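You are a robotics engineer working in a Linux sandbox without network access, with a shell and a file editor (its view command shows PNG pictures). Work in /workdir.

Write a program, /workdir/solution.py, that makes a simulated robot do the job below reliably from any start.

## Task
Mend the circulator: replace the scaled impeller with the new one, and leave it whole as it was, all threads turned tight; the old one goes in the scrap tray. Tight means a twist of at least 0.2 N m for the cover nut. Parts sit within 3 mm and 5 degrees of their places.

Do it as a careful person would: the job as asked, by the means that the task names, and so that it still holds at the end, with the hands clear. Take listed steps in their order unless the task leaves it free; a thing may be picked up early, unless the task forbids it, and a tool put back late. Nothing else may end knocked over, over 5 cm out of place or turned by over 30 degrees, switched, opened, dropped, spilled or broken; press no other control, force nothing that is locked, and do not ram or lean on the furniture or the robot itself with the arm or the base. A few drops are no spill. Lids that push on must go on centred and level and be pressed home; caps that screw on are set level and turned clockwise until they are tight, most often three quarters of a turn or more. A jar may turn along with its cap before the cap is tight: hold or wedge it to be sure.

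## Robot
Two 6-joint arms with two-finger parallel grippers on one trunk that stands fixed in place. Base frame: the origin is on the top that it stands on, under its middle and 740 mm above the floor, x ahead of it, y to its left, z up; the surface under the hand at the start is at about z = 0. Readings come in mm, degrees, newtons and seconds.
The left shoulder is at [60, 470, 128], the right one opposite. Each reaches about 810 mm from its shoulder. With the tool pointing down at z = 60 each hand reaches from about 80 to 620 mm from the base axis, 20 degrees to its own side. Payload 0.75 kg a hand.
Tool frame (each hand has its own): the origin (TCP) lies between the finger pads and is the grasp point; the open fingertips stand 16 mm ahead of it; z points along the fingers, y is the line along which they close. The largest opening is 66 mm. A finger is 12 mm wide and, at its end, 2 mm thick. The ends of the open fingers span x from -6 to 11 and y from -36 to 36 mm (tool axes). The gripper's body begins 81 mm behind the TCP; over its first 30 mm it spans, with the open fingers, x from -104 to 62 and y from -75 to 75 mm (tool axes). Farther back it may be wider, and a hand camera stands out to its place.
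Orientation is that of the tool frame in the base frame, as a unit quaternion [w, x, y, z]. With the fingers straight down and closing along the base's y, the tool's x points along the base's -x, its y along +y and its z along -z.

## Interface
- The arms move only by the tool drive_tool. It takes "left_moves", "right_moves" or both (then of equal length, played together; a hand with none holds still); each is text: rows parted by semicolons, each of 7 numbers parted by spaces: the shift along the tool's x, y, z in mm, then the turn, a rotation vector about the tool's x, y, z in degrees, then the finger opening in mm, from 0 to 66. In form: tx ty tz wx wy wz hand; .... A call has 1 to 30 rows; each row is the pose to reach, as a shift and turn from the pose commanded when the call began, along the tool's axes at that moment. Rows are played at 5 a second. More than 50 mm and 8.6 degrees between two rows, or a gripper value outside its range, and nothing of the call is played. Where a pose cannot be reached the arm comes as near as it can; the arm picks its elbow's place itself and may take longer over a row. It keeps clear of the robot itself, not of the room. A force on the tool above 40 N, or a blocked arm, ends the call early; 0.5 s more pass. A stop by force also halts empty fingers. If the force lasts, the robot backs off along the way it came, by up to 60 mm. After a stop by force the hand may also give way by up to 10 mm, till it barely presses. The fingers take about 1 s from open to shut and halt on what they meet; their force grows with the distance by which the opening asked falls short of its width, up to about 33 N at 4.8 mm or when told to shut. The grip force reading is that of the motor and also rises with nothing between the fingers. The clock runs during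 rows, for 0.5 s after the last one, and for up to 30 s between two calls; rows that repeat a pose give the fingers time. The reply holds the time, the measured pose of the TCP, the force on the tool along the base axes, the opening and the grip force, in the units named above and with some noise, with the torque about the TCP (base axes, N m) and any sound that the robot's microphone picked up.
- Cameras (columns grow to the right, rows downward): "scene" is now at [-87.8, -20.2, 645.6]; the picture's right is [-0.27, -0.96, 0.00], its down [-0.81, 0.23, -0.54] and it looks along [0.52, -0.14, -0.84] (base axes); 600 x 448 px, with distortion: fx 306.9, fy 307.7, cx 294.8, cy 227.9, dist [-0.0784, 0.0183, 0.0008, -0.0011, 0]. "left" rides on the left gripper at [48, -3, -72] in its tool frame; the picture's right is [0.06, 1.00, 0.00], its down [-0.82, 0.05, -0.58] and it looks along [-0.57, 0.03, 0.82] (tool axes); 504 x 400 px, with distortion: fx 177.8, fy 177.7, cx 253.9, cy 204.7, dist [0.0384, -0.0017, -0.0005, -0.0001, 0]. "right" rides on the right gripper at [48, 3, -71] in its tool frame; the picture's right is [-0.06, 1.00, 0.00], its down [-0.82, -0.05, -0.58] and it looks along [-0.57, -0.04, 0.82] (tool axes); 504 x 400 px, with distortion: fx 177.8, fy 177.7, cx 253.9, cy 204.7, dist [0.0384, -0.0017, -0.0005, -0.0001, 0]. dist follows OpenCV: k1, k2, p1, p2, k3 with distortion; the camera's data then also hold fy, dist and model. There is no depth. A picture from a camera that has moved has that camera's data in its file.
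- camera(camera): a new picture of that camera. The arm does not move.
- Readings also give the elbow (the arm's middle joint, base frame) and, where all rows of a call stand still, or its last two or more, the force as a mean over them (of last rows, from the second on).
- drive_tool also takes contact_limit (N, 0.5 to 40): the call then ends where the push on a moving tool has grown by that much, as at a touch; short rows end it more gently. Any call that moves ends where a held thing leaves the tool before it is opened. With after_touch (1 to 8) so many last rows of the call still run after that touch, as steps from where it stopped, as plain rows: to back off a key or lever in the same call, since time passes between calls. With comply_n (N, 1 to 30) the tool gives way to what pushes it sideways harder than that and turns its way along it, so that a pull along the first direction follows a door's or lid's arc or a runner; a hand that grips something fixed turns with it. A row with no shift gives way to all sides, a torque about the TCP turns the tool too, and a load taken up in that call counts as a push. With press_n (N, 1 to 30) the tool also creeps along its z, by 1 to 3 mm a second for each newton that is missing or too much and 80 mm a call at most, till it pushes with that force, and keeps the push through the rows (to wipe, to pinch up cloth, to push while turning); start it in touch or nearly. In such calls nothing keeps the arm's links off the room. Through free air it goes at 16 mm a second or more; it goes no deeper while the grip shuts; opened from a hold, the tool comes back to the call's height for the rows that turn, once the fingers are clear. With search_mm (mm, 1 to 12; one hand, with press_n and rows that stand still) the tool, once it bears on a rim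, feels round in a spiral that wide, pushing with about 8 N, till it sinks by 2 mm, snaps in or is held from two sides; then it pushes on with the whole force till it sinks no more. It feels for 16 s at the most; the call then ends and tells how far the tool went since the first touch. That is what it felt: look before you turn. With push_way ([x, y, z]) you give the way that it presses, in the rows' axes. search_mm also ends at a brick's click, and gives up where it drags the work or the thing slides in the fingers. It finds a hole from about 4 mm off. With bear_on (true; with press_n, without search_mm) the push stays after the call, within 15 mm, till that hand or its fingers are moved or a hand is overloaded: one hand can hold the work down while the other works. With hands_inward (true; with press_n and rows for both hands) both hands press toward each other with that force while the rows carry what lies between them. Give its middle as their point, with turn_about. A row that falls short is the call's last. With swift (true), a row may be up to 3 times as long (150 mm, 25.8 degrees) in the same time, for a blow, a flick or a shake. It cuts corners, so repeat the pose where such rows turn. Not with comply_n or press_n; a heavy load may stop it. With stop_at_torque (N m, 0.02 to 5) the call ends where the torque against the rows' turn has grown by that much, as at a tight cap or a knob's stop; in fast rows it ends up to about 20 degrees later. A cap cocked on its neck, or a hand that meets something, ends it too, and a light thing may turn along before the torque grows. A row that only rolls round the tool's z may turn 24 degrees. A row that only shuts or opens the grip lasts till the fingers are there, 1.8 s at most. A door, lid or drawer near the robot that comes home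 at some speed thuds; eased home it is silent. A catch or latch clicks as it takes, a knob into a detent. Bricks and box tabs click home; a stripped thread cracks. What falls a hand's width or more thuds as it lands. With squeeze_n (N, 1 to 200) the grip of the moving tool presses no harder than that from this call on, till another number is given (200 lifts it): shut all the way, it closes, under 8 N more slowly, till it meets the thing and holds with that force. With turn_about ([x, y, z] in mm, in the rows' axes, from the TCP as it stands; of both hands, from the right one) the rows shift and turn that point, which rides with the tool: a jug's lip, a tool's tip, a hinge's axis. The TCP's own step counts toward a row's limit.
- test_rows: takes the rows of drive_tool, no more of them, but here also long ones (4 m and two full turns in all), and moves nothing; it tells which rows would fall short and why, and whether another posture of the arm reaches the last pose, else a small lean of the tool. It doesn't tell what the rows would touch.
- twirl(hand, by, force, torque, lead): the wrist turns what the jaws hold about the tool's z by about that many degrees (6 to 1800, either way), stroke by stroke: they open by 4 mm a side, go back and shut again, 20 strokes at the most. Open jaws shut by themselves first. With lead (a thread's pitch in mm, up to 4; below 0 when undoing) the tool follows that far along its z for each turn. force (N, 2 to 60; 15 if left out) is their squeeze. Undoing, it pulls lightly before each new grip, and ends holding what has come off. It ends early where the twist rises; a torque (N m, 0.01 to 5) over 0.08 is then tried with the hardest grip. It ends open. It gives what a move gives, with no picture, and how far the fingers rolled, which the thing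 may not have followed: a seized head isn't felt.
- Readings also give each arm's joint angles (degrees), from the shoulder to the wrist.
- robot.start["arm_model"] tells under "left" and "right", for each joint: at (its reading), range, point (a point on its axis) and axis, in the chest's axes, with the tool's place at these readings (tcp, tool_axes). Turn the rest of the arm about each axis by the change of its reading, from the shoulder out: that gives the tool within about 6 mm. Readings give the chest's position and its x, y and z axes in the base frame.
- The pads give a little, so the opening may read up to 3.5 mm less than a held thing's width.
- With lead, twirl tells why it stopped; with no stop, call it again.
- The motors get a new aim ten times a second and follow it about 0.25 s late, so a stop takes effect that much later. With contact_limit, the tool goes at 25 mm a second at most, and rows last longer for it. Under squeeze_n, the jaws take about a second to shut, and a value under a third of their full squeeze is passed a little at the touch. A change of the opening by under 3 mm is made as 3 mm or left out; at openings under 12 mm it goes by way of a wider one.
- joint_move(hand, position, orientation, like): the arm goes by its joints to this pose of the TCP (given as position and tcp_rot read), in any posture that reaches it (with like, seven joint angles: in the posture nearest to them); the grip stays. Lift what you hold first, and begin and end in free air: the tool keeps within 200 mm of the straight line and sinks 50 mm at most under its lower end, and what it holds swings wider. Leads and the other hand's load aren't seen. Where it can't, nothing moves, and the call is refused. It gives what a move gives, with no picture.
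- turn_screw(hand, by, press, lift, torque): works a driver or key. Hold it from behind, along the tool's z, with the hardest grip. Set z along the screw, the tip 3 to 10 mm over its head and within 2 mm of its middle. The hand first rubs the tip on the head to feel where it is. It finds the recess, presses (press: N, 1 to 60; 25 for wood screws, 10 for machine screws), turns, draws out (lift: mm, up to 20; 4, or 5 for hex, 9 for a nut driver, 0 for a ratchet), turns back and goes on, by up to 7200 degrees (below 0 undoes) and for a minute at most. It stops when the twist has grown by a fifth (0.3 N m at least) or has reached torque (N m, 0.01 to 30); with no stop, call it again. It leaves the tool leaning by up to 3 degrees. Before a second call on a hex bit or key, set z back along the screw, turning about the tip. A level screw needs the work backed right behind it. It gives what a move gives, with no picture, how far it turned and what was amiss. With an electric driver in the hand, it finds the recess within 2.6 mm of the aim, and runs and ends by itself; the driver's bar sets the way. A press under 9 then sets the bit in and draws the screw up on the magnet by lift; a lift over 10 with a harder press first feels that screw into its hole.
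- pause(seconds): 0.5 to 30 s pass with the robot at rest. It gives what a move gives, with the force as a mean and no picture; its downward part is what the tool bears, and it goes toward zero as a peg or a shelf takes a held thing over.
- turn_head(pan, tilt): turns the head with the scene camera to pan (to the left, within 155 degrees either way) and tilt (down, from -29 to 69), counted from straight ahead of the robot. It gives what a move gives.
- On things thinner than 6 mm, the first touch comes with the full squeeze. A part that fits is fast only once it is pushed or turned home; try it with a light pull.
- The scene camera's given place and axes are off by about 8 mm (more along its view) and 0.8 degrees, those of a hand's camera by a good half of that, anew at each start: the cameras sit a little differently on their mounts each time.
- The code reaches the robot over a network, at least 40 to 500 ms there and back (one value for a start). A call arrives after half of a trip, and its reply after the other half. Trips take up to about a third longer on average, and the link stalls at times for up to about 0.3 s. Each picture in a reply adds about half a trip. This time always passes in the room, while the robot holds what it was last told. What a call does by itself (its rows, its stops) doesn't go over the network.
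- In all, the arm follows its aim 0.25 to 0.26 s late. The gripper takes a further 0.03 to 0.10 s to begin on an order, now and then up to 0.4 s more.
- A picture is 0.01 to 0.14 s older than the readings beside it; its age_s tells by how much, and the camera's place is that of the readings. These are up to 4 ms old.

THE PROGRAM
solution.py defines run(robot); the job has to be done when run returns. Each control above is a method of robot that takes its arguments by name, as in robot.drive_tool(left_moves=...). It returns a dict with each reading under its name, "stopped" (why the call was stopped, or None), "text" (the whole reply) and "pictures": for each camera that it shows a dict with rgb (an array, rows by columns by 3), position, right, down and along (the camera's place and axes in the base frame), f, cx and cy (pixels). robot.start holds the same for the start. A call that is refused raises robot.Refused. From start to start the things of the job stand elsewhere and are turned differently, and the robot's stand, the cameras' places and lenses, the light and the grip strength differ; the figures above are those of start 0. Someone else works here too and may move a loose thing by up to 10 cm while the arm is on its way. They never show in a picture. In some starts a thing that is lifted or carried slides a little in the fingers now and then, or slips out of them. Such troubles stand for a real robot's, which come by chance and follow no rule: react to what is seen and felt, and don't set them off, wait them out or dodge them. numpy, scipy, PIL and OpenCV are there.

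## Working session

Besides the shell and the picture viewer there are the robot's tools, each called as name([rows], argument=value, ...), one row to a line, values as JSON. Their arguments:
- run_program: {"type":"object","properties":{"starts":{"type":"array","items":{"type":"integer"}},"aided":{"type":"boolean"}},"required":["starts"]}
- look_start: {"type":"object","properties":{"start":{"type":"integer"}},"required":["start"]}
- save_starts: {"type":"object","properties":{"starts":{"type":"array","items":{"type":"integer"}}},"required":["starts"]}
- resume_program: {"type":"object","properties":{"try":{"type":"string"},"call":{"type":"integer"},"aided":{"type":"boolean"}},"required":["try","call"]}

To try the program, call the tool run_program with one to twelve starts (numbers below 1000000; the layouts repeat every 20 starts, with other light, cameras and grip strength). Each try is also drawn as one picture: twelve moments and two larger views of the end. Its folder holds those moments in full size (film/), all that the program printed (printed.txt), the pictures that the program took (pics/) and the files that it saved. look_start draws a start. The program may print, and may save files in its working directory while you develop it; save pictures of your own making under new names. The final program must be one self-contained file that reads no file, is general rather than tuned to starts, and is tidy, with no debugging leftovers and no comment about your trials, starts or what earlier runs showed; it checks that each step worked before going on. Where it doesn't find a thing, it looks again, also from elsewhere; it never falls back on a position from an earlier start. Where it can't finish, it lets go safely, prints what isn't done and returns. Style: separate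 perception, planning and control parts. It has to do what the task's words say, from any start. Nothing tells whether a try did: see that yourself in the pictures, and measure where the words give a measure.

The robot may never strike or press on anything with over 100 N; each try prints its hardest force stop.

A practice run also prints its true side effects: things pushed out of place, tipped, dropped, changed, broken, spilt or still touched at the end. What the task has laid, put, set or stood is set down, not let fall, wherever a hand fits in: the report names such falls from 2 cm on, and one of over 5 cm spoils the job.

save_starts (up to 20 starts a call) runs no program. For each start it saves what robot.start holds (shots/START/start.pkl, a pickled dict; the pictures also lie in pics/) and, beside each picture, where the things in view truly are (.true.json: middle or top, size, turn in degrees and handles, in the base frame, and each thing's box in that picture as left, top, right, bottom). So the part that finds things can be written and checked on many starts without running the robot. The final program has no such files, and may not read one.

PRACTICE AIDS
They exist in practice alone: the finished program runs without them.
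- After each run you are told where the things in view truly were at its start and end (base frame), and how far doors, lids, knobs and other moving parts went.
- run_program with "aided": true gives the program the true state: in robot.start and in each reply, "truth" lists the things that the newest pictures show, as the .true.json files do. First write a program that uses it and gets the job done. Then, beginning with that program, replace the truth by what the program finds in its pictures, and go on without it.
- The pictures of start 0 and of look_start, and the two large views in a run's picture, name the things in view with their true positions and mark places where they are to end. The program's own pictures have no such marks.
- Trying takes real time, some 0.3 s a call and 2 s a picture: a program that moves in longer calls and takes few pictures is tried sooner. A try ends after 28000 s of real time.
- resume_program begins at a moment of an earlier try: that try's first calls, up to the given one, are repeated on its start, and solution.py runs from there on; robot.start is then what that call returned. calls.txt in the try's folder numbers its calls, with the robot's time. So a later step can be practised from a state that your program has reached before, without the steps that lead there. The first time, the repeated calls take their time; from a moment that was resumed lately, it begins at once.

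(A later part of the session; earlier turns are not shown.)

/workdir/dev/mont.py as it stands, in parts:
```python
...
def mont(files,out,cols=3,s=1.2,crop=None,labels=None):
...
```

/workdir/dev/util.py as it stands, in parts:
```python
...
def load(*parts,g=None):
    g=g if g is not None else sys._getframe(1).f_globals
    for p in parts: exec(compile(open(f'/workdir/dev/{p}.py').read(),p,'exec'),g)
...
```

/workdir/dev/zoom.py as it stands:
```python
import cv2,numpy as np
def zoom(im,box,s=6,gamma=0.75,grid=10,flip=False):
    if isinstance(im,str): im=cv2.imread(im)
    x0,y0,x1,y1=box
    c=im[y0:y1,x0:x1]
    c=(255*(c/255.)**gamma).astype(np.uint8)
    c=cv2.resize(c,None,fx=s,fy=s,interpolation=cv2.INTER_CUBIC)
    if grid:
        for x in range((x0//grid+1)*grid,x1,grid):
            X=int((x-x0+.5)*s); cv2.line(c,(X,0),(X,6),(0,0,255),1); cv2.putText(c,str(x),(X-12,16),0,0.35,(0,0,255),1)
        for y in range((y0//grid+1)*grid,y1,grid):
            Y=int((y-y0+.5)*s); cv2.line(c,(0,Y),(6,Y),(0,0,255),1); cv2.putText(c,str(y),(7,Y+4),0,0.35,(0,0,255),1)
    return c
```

```bash
cd /workdir; for s in 0 10; do cut -c1-220 runs/008_start$s/printed.txt | grep -v ^look; echo; done
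```

```text
67 undone t 103.2 true [269.78 156.57 140.53] cmd-read [-3.74 -0.8   0.93] F [3.6, -3.4, 1.4] M [0.04, -0.08, -0.16] w 24.4 33.0 None
69 up True t 105.1 true [270.08 155.27 149.93] cmd-read [ 0.75 -0.2   7.77] F [0.0, -0.8, -4.4] M [-0.07, -0.17, 0.11] w 24.4 33.0 None
74 up True t 109.0 true [270.28 156.37 164.73] cmd-read [ 0.6  -1.03  7.42] F [-1.0, 0.6, -3.9] M [-0.08, -0.15, -0.13] w 24.4 33.3 None
[([270.0, 155.0, 154.0], -71.0, 1), ([270.0, 44.0, 122.0], -90.0, 0)]
88 touch True t 122.2 true [239.78 268.27  20.13] cmd-read [-2.63  1.53 -1.26] F [-1.1, 0.2, 5.8] M [0.07, -0.04, -0.03] w 24.4 33.1 None
[([239.0, 270.0, 8.0], -72.0, 0), ([270.0, 44.0, 122.0], -90.0, 0)]
167 undone t 230.7 true [270.13  43.23 140.74] cmd-read [-0.51 -0.9  -0.83] F [-2.2, 2.2, 3.4] M [0.1, 0.04, -0.13] w 24.6 33.5 None
169 up True t 233.0 true [270.23  43.43 149.74] cmd-read [-0.56  1.84 11.04] F [3.4, -7.2, -1.7] M [-0.1, -0.15, 0.15] w 24.6 33.2 None
173 up True t 236.1 true [269.93  43.63 165.04] cmd-read [-0.09  1.78 12.33] F [1.3, -1.5, -5.6] M [-0.18, 0.04, -0.08] w 24.6 33.4 None
[([239.0, 270.0, 8.0], -72.0, 0), ([271.0, 44.0, 155.0], -67.0, 1)]
188 touch True t 251.1 true [308.63 268.33  20.54] cmd-read [-1.51  2.08 -1.71] F [-2.5, 3.1, 0.9] M [-0.16, -0.12, -0.07] w 24.6 33.2 None
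[([239.0, 270.0, 8.0], -72.0, 0), ([310.0, 272.0, 8.0], -68.0, 0)]
214 cover t 273.8 true [269.71 100.38 134.33] cmd-read [-3.65  0.97 -3.53] F [2.2, -4.4, 4.6] M [0.09, 0.13, 0.13] w 26.0 33.1 None
217 up True t 276.2 true [270.41  99.58 144.23] cmd-read [-2.35 -1.79  7.58] F [-0.2, 1.3, -3.8] M [-0.1, -0.05, -0.13] w 26.0 33.1 None
[([271.0, 100.0, 134.0], -90.0, 0)]
221 up True t 279.1 true [270.21  99.48 159.33] cmd-read [-2.2  -1.31 10.24] F [0.4, -0.7, -5.8] M [-0.1, -0.09, 0.01] w 26.0 33.4 None
[([271.0, 100.0, 149.0], -90.0, 0)]
225 up True t 282.1 true [269.81  99.98 175.63] cmd-read [-1.72 -1.95  1.28] F [-4.1, 7.7, -3.9] M [-0.07, -0.07, 0.13] w 26.0 32.9 None
[([270.0, 100.0, 165.0], -90.0, 0)]
239 touch True t 295.5 true [370.01 329.78  27.63] cmd-read [-1.87  1.35 -0.56] F [2.5, 0.9, 3.7] M [-0.23, 0.12, 0.03] w 26.0 33.1 None
271 imp t 326.3 true [269.99 100.37 121.71] cmd-read [-2.03  2.41  3.33] F [-0.1, -2.7, 0.3] M [-0.08, -0.09, 0.1] w 15.1 32.8 None
274 up True t 328.7 true [269.89  99.97 130.51] cmd-read [-0.49 -1.85 10.97] F [2.3, -3.9, -4.3] M [-0.06, 0.04, -0.07] w 15.1 33.1 None
[([270.0, 100.0, 114.0], -91.0, 1)] ["left joints allow a turn about the tool's z of: [230.0, -110.0]"]
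278 up True t 331.7 true [269.99 100.47 145.81] cmd-read [-0.39 -0.75 11.26] F [0.6, -1.1, -5.6] M [-0.08, -0.1, 0.01] w 15.1 33.2 None
[([270.0, 101.0, 129.0], -91.0, 1)] ["left joints allow a turn about the tool's z of: [230.0, -120.0]"]
283 up True t 335.6 true [271.09 100.67 165.71] cmd-read [-0.92 -1.55  8.74] F [0.1, 0.3, -5.1] M [-0.09, -0.1, -0.16] w 15.1 32.8 None
[([271.0, 101.0, 149.0], -90.0, 1)] ["left joints allow a turn about the tool's z of: [230.0, -110.0]"]
296 touch True t 348.1 true [181.49 330.47  29.21] cmd-read [-2.75  0.49 -1.01] F [-2.1, 5.7, 7.3] M [-0.24, 0.08, 0.0] w 15.1 33.5 None

67 undone t 115.1 true [ 219.39 -156.19  142.62] cmd-read [ 0.91 -1.14  2.12] F [-0.6, 1.6, -0.4] M [0.1, -0.09, -0.11] w 24.8 33.0 None
70 up True t 118.6 true [ 219.59 -155.69  150.92] cmd-read [1.71 1.97 7.64] F [-1.2, 0.3, -3.6] M [-0.14, -0.03, -0.06] w 24.8 32.8 None
74 up True t 122.3 true [ 220.99 -156.79  164.22] cmd-read [0.88 1.89 8.93] F [-0.1, 0.7, -5.7] M [0.14, 0.02, 0.08] w 24.8 32.8 None
[([220.0, -44.0, 122.0], -90.0, 0), ([220.0, -155.0, 152.0], -115.0, 1)]
88 touch True t 139.2 true [ 331.49 -328.99   22.62] cmd-read [-1.11  0.1  -1.68] F [0.4, -0.7, 4.0] M [0.02, 0.01, 0.1] w 24.8 32.9 None
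[([220.0, -44.0, 122.0], -90.0, 0), ([330.0, -329.0, 8.0], -114.0, 0)]
163 undone t 260.5 true [218.9  -43.78 140.95] cmd-read [-0.47 -0.97  5.52] F [0.4, 5.4, 0.0] M [0.16, 0.01, -0.14] w 24.8 33.1 None
164 up True t 261.9 true [219.6  -43.48 149.25] cmd-read [0.79 1.66 6.63] F [-2.8, -7.6, -3.7] M [0.15, 0.03, 0.09] w 24.8 33.2 None
168 up True t 265.9 true [219.6  -43.18 167.15] cmd-read [-3.29  1.52 12.35] F [-0.8, -0.2, -5.0] M [0.11, -0.12, -0.08] w 24.8 33.0 None
[([218.0, -43.0, 156.0], -116.0, 1), ([330.0, -329.0, 8.0], -114.0, 0)]
182 touch True t 283.6 true [ 391.   -299.78   21.85] cmd-read [-0.66 -0.   -0.39] F [-1.1, -0.5, 2.1] M [0.04, -0.18, 0.01] w 24.8 33.5 None
[([390.0, -301.0, 8.0], -115.0, 0), ([330.0, -329.0, 8.0], -114.0, 0)]
212 cover t 317.1 true [ 220.07 -100.61  134.79] cmd-read [0.73 2.43 1.89] F [-3.6, -8.2, 0.1] M [0.12, -0.12, -0.09] w 26.0 32.9 None
216 up True t 321.1 true [220.47 -99.41 145.29] cmd-read [-0.68  1.21  9.81] F [1.2, 5.1, -2.8] M [-0.14, 0.0, -0.03] w 26.0 32.9 None
[([221.0, -99.0, 135.0], -90.0, 1)]
220 up True t 324.9 true [219.97 -99.51 159.99] cmd-read [ 0.26  1.37 10.5 ] F [0.0, 0.1, -5.8] M [0.12, -0.06, -0.07] w 26.0 33.3 None
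[([221.0, -99.0, 149.0], -90.0, 0)]
224 up True t 328.7 true [219.97 -99.81 175.89] cmd-read [ 0.18  1.16 11.4 ] F [0.6, 0.6, -5.6] M [0.06, -0.08, 0.0] w 26.0 33.0 None
[([220.0, -100.0, 165.0], -90.0, 0)]
238 touch True t 344.9 true [ 409.97 -169.01   28.89] cmd-read [-0.55 -0.67  0.56] F [-2.9, -2.9, 1.6] M [0.29, -0.21, 0.03] w 26.0 33.0 None
272 imp t 384.0 true [ 219.71 -100.21  122.26] cmd-read [-3.96 -0.04  4.02] F [3.7, 6.3, 1.6] M [-0.16, 0.03, 0.04] w 15.0 32.6 None
275 up True t 387.0 true [219.61 -99.51 129.96] cmd-read [-0.99  3.01 10.32] F [-0.9, -2.1, -5.9] M [0.12, -0.02, -0.01] w 15.0 33.5 None
[([220.0, -100.0, 113.0], -90.0, 0)] ["right joints allow a turn about the tool's z of: [100.0, -240.0]"]
279 up True t 390.7 true [220.41 -99.91 146.16] cmd-read [ 0.97  1.05 11.76] F [-0.8, 0.5, -5.2] M [0.08, -0.14, -0.06] w 15.0 33.1 None
[([221.0, -100.0, 129.0], -90.0, 0)] ["right joints allow a turn about the tool's z of: [100.0, -240.0]"]
283 up True t 394.8 true [219.71 -99.81 165.76] cmd-read [-1.32  1.78 10.15] F [-0.3, -2.1, -5.6] M [0.14, 0.01, 0.07] w 15.0 33.4 None
[([221.0, -100.0, 149.0], -90.0, 0)] ["right joints allow a turn about the tool's z of: [100.0, -240.0]"]
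296 touch True t 410.0 true [ 260.91 -379.51   30.36] cmd-read [-0.81 -1.61 -1.31] F [0.4, 0.9, 4.3] M [-0.01, -0.04, -0.02] w 15.0 33.4 None
```

```bash
cd /workdir; cat >> dev/util.py <<'EOF'

def snaps(run):
    d=glob.glob(f'/workdir/runs/{run}')[0]
    L=pickle.load(open(d+'/log.pkl','rb')); X=pickle.load(open(d+'/extra.pkl','rb')); out=[]
    for tag,i,side,true,mount,width in X:
        r=L[i][2]; c=list(r['pictures'])[0]
        out.append(dict(tag=tag,i=i,side=side,true=true,mount=mount,width=width,pic=r['pictures'][c],truth=r.get('truth')))
    return out
EOF
cat > dev/v1.py <<'EOF'
from util import *
S=snaps('008_start0')
print([(s['i'],s['tag']) for s in S])
pick=lambda tag:[s for s in S if s['tag']==tag]
sel=[pick('open')[4],pick('empty')[4],pick('empty')[5],pick('empty')[2],pick('new free')[2],pick('new free')[3]]
mont([s['pic']['rgb'][:,:,::-1].copy() for s in sel],'/workdir/tmp/a.png',3,1.25,labels=[s['tag'] for s in sel])
sel=[pick('nut held')[1],pick('nut free')[2],pick('cover held')[3],pick('cover free')[3],pick('old held')[3],pick('old free')[2]]
mont([s['pic']['rgb'][:,:,::-1].copy() for s in sel],'/workdir/tmp/b.png',3,1.25,labels=[s['tag'] for s in sel])
sel=pick('shape')
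mont([s['pic']['rgb'][:,:,::-1].copy() for s in sel],'/workdir/tmp/c.png',2,1.4,labels=[s['tag'] for s in sel])
EOF
cd dev; python3 v1.py
```

```text
[(5, 'pump'), (8, 'pump'), (13, 'pump'), (70, 'nut held'), (75, 'nut held'), (78, 'nut held'), (81, 'nut held'), (89, 'nut held down'), (91, 'nut free'), (93, 'nut free'), (95, 'nut free'), (97, 'nut free'), (99, 'nut free'), (103, 'pump'), (111, 'pump'), (170, 'nut held'), (174, 'nut held'), (177, 'nut held'), (180, 'nut held'), (189, 'nut held down'), (191, 'nut free'), (193, 'nut free'), (195, 'nut free'), (197, 'nut free'), (199, 'nut free'), (202, 'pump'), (207, 'pump'), (213, 'pump'), (215, 'cover held'), (218, 'cover held'), (222, 'cover held'), (226, 'cover held'), (228, 'cover held'), (231, 'cover held'), (240, 'cover held down'), (242, 'cover free'), (244, 'cover free'), (246, 'cover free'), (248, 'cover free'), (250, 'cover free'), (253, 'open'), (255, 'open'), (257, 'open'), (259, 'open'), (261, 'open'), (270, 'open'), (272, 'old held'), (275, 'old held'), (279, 'old held'), (284, 'old held'), (286, 'old held'), (289, 'old held'), (297, 'old held down'), (299, 'old free'), (301, 'old free'), (303, 'old free'), (305, 'old free'), (307, 'old free'), (310, 'empty'), (312, 'empty'), (314, 'empty'), (316, 'empty'), (318, 'empty'), (320, 'empty'), (322, 'empty'), (325, 'new free'), (327, 'new free'), (329, 'new free'), (331, 'new free'), (336, 'shape'), (338, 'shape'), (340, 'shape'), (342, 'shape')]
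```

View /workdir/tmp/a.png

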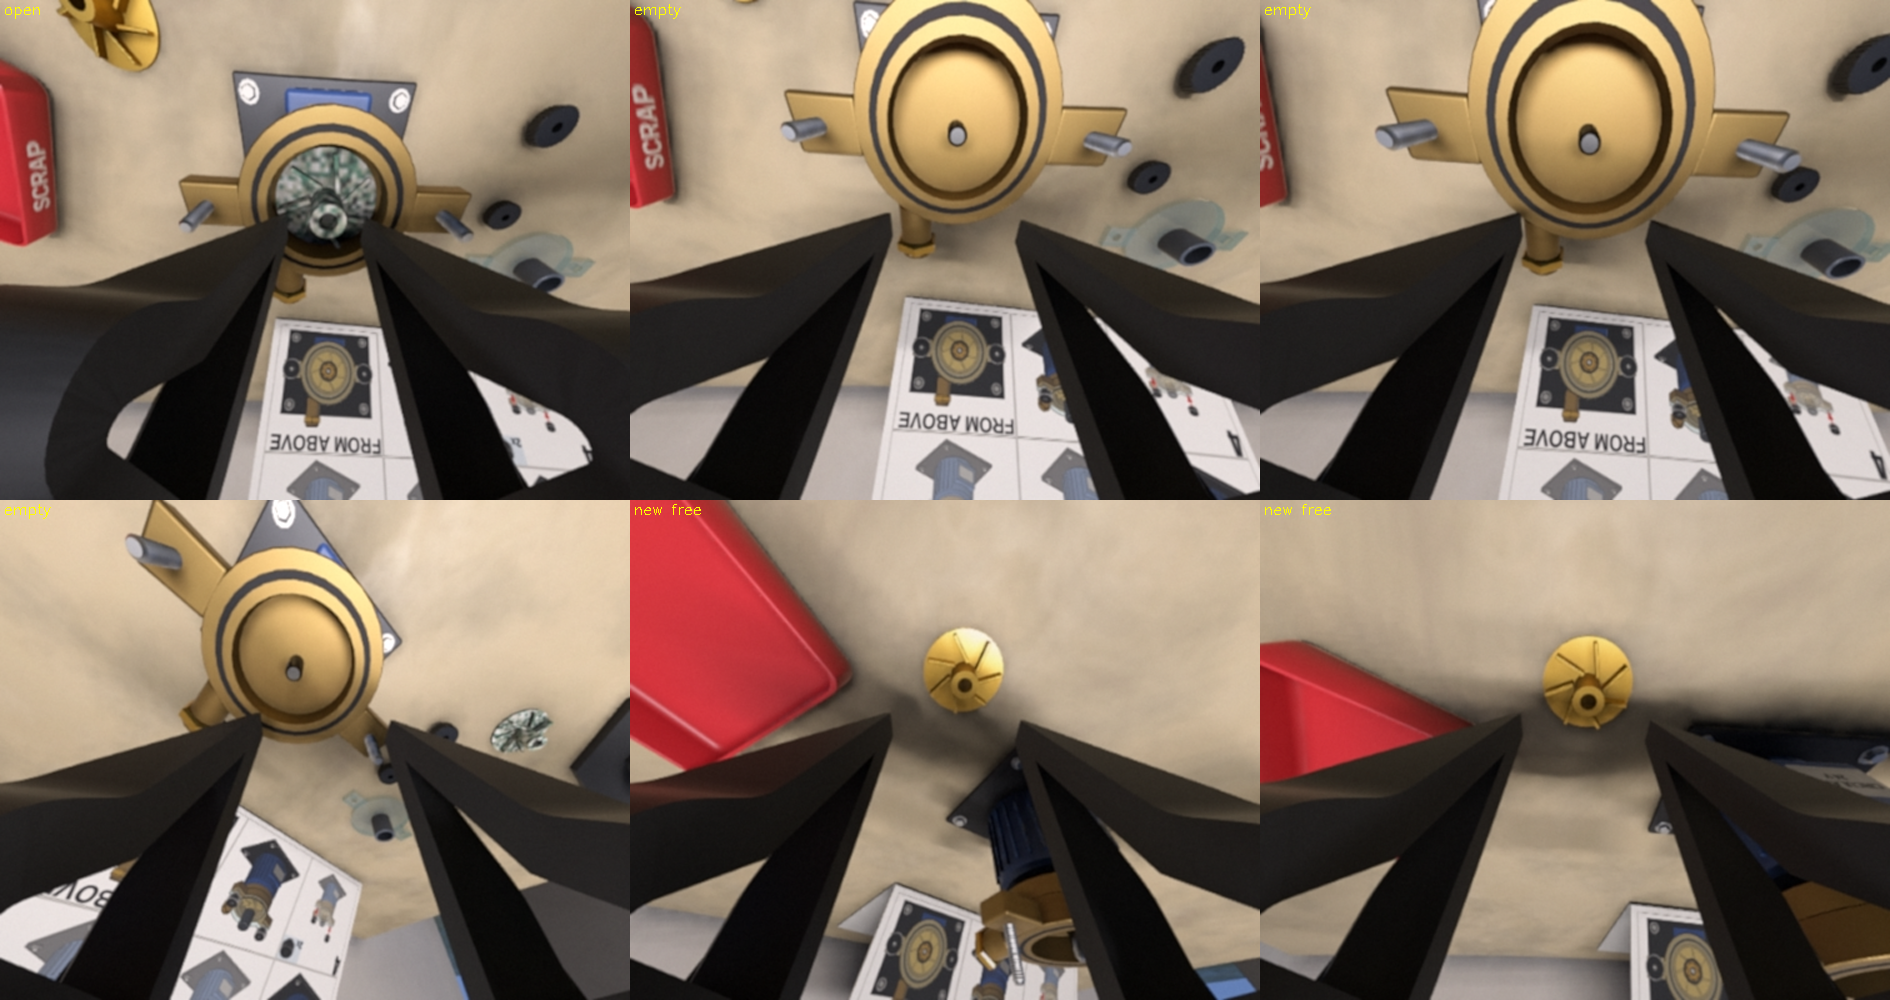

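View /workdir/tmp/b.png

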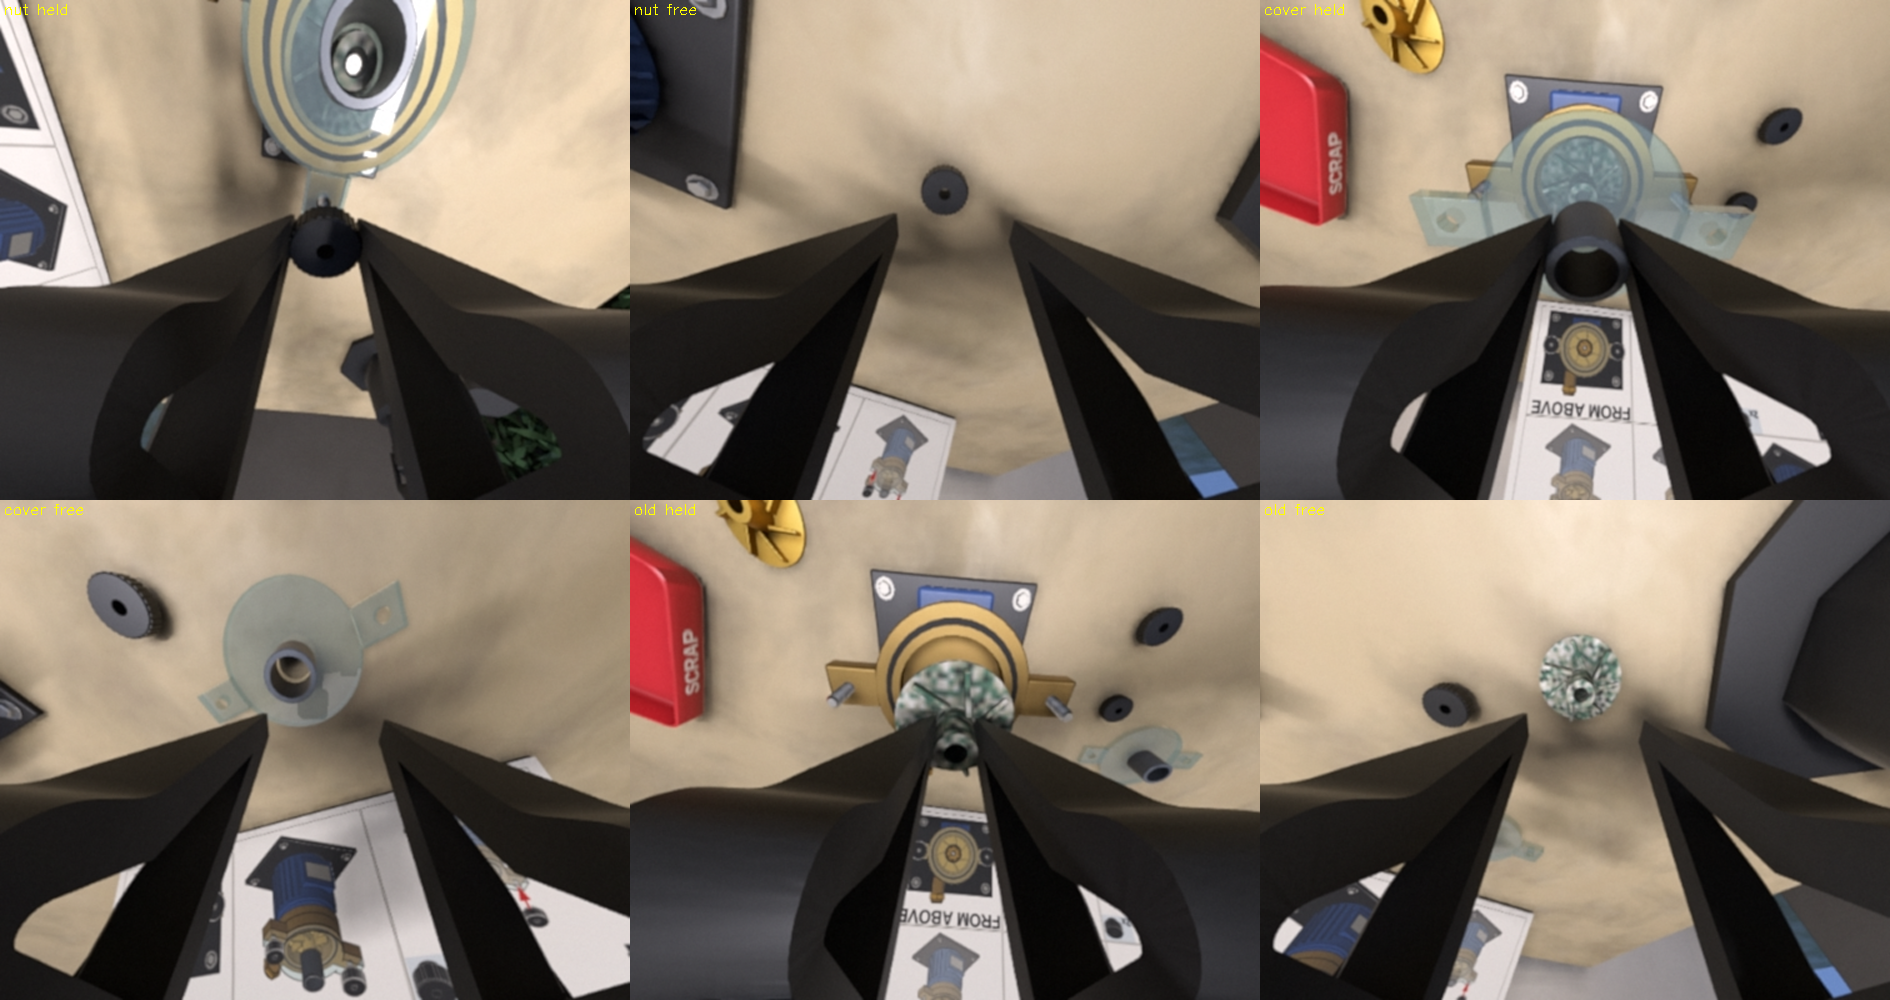

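View /workdir/tmp/c.png

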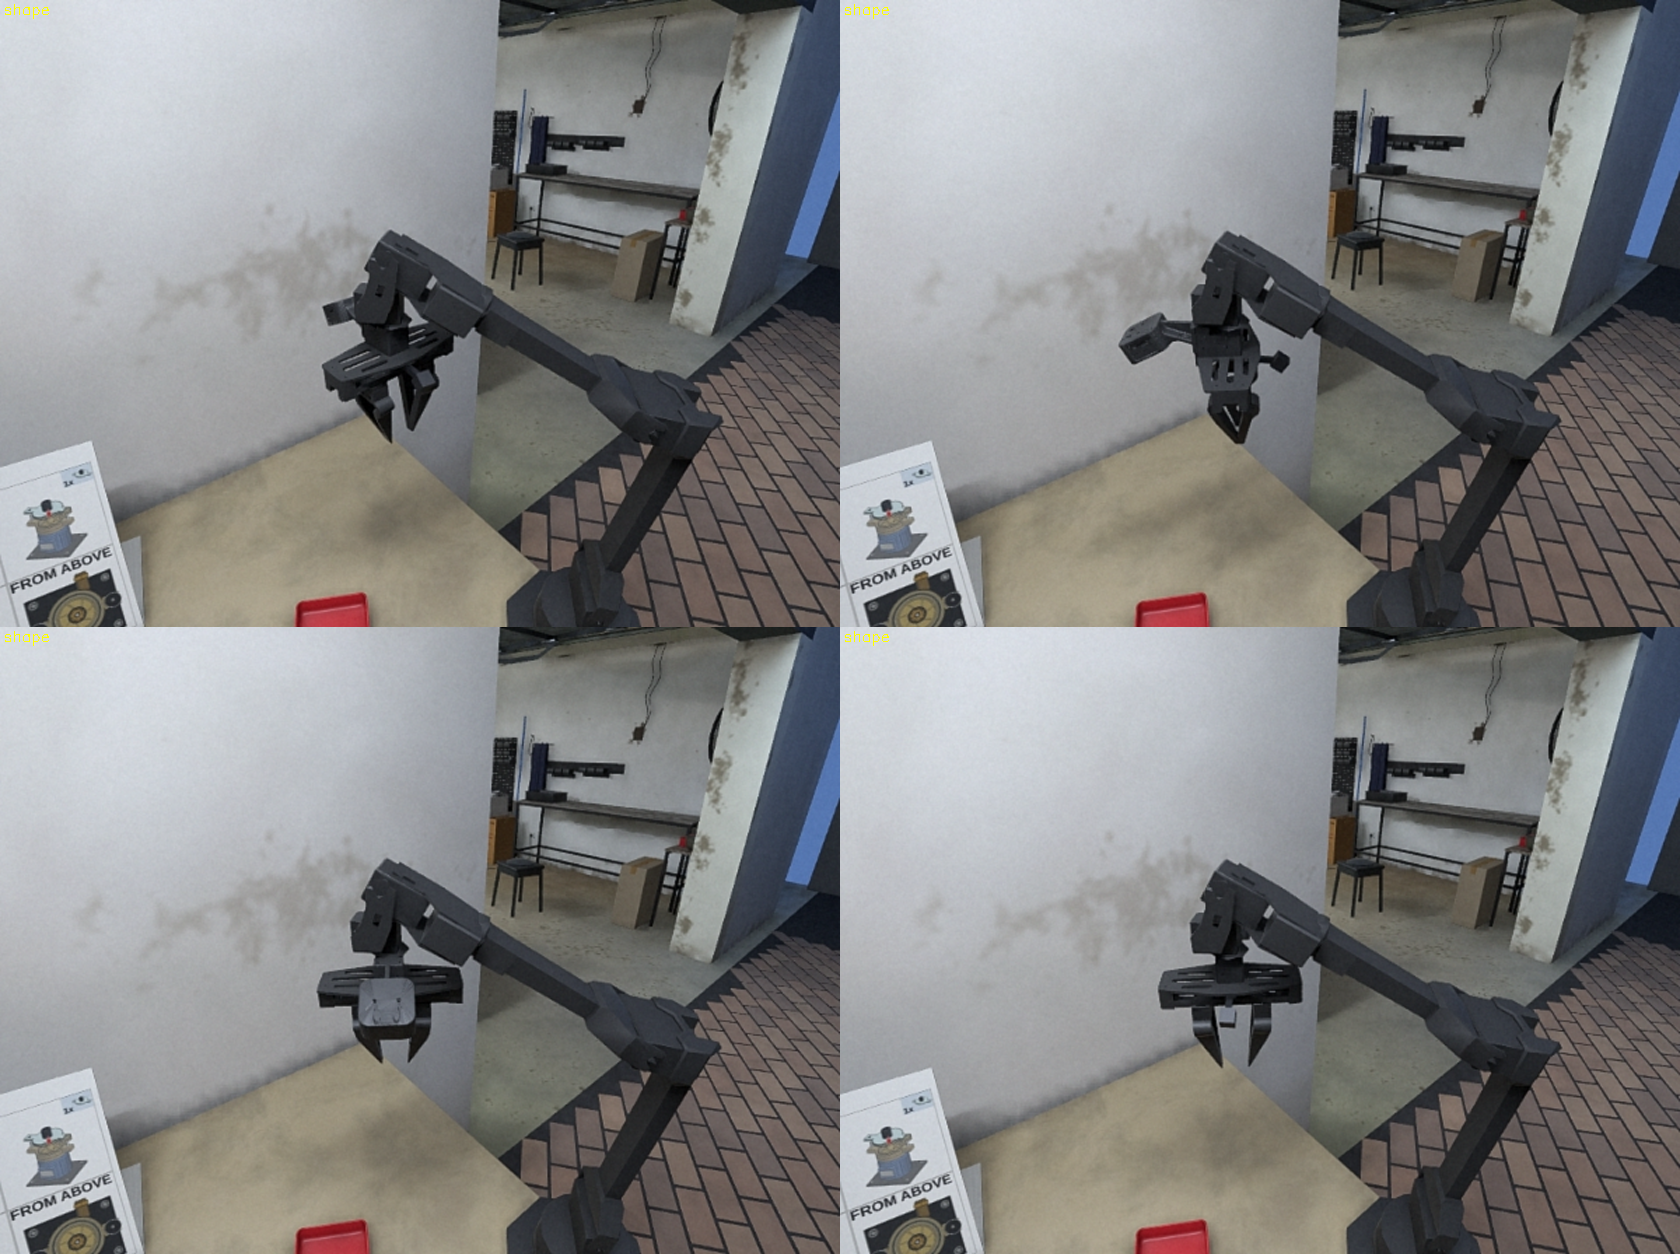

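```bash
cd /workdir/dev; cat > v2.py <<'EOF'
from util import *
S=snaps('008_start0'); S2=snaps('008_start10')
pick=lambda tag,S=S:[s for s in S if s['tag']==tag]
z=lambda s,box,k:zoom(s['pic']['rgb'][:,:,::-1].copy(),box,k,0.6)
ims=[z(pick('nut held')[3],(215,150,305,240),6),z(pick('nut held',S2)[3],(205,150,295,240),6),z(pick('nut free')[1],(210,130,300,220),6),
 z(pick('new free')[3],(215,100,305,190),6),z(pick('new free',S2)[3],(205,100,295,190),6),z(pick('old held',S2)[4],(180,100,315,235),4)]
mont(ims,'/workdir/tmp/a.png',3,1)
ims=[z(pick('cover held')[5],(110,70,410,260),3),z(pick('cover held',S2)[5],(100,70,400,260),3),z(pick('cover free')[1],(110,70,410,260),3),z(pick('cover free',S2)[2],(100,50,400,240),3)]
mont(ims,'/workdir/tmp/b.png',2,1)
EOF
python3 v2.py
```

```text
(no output)
```

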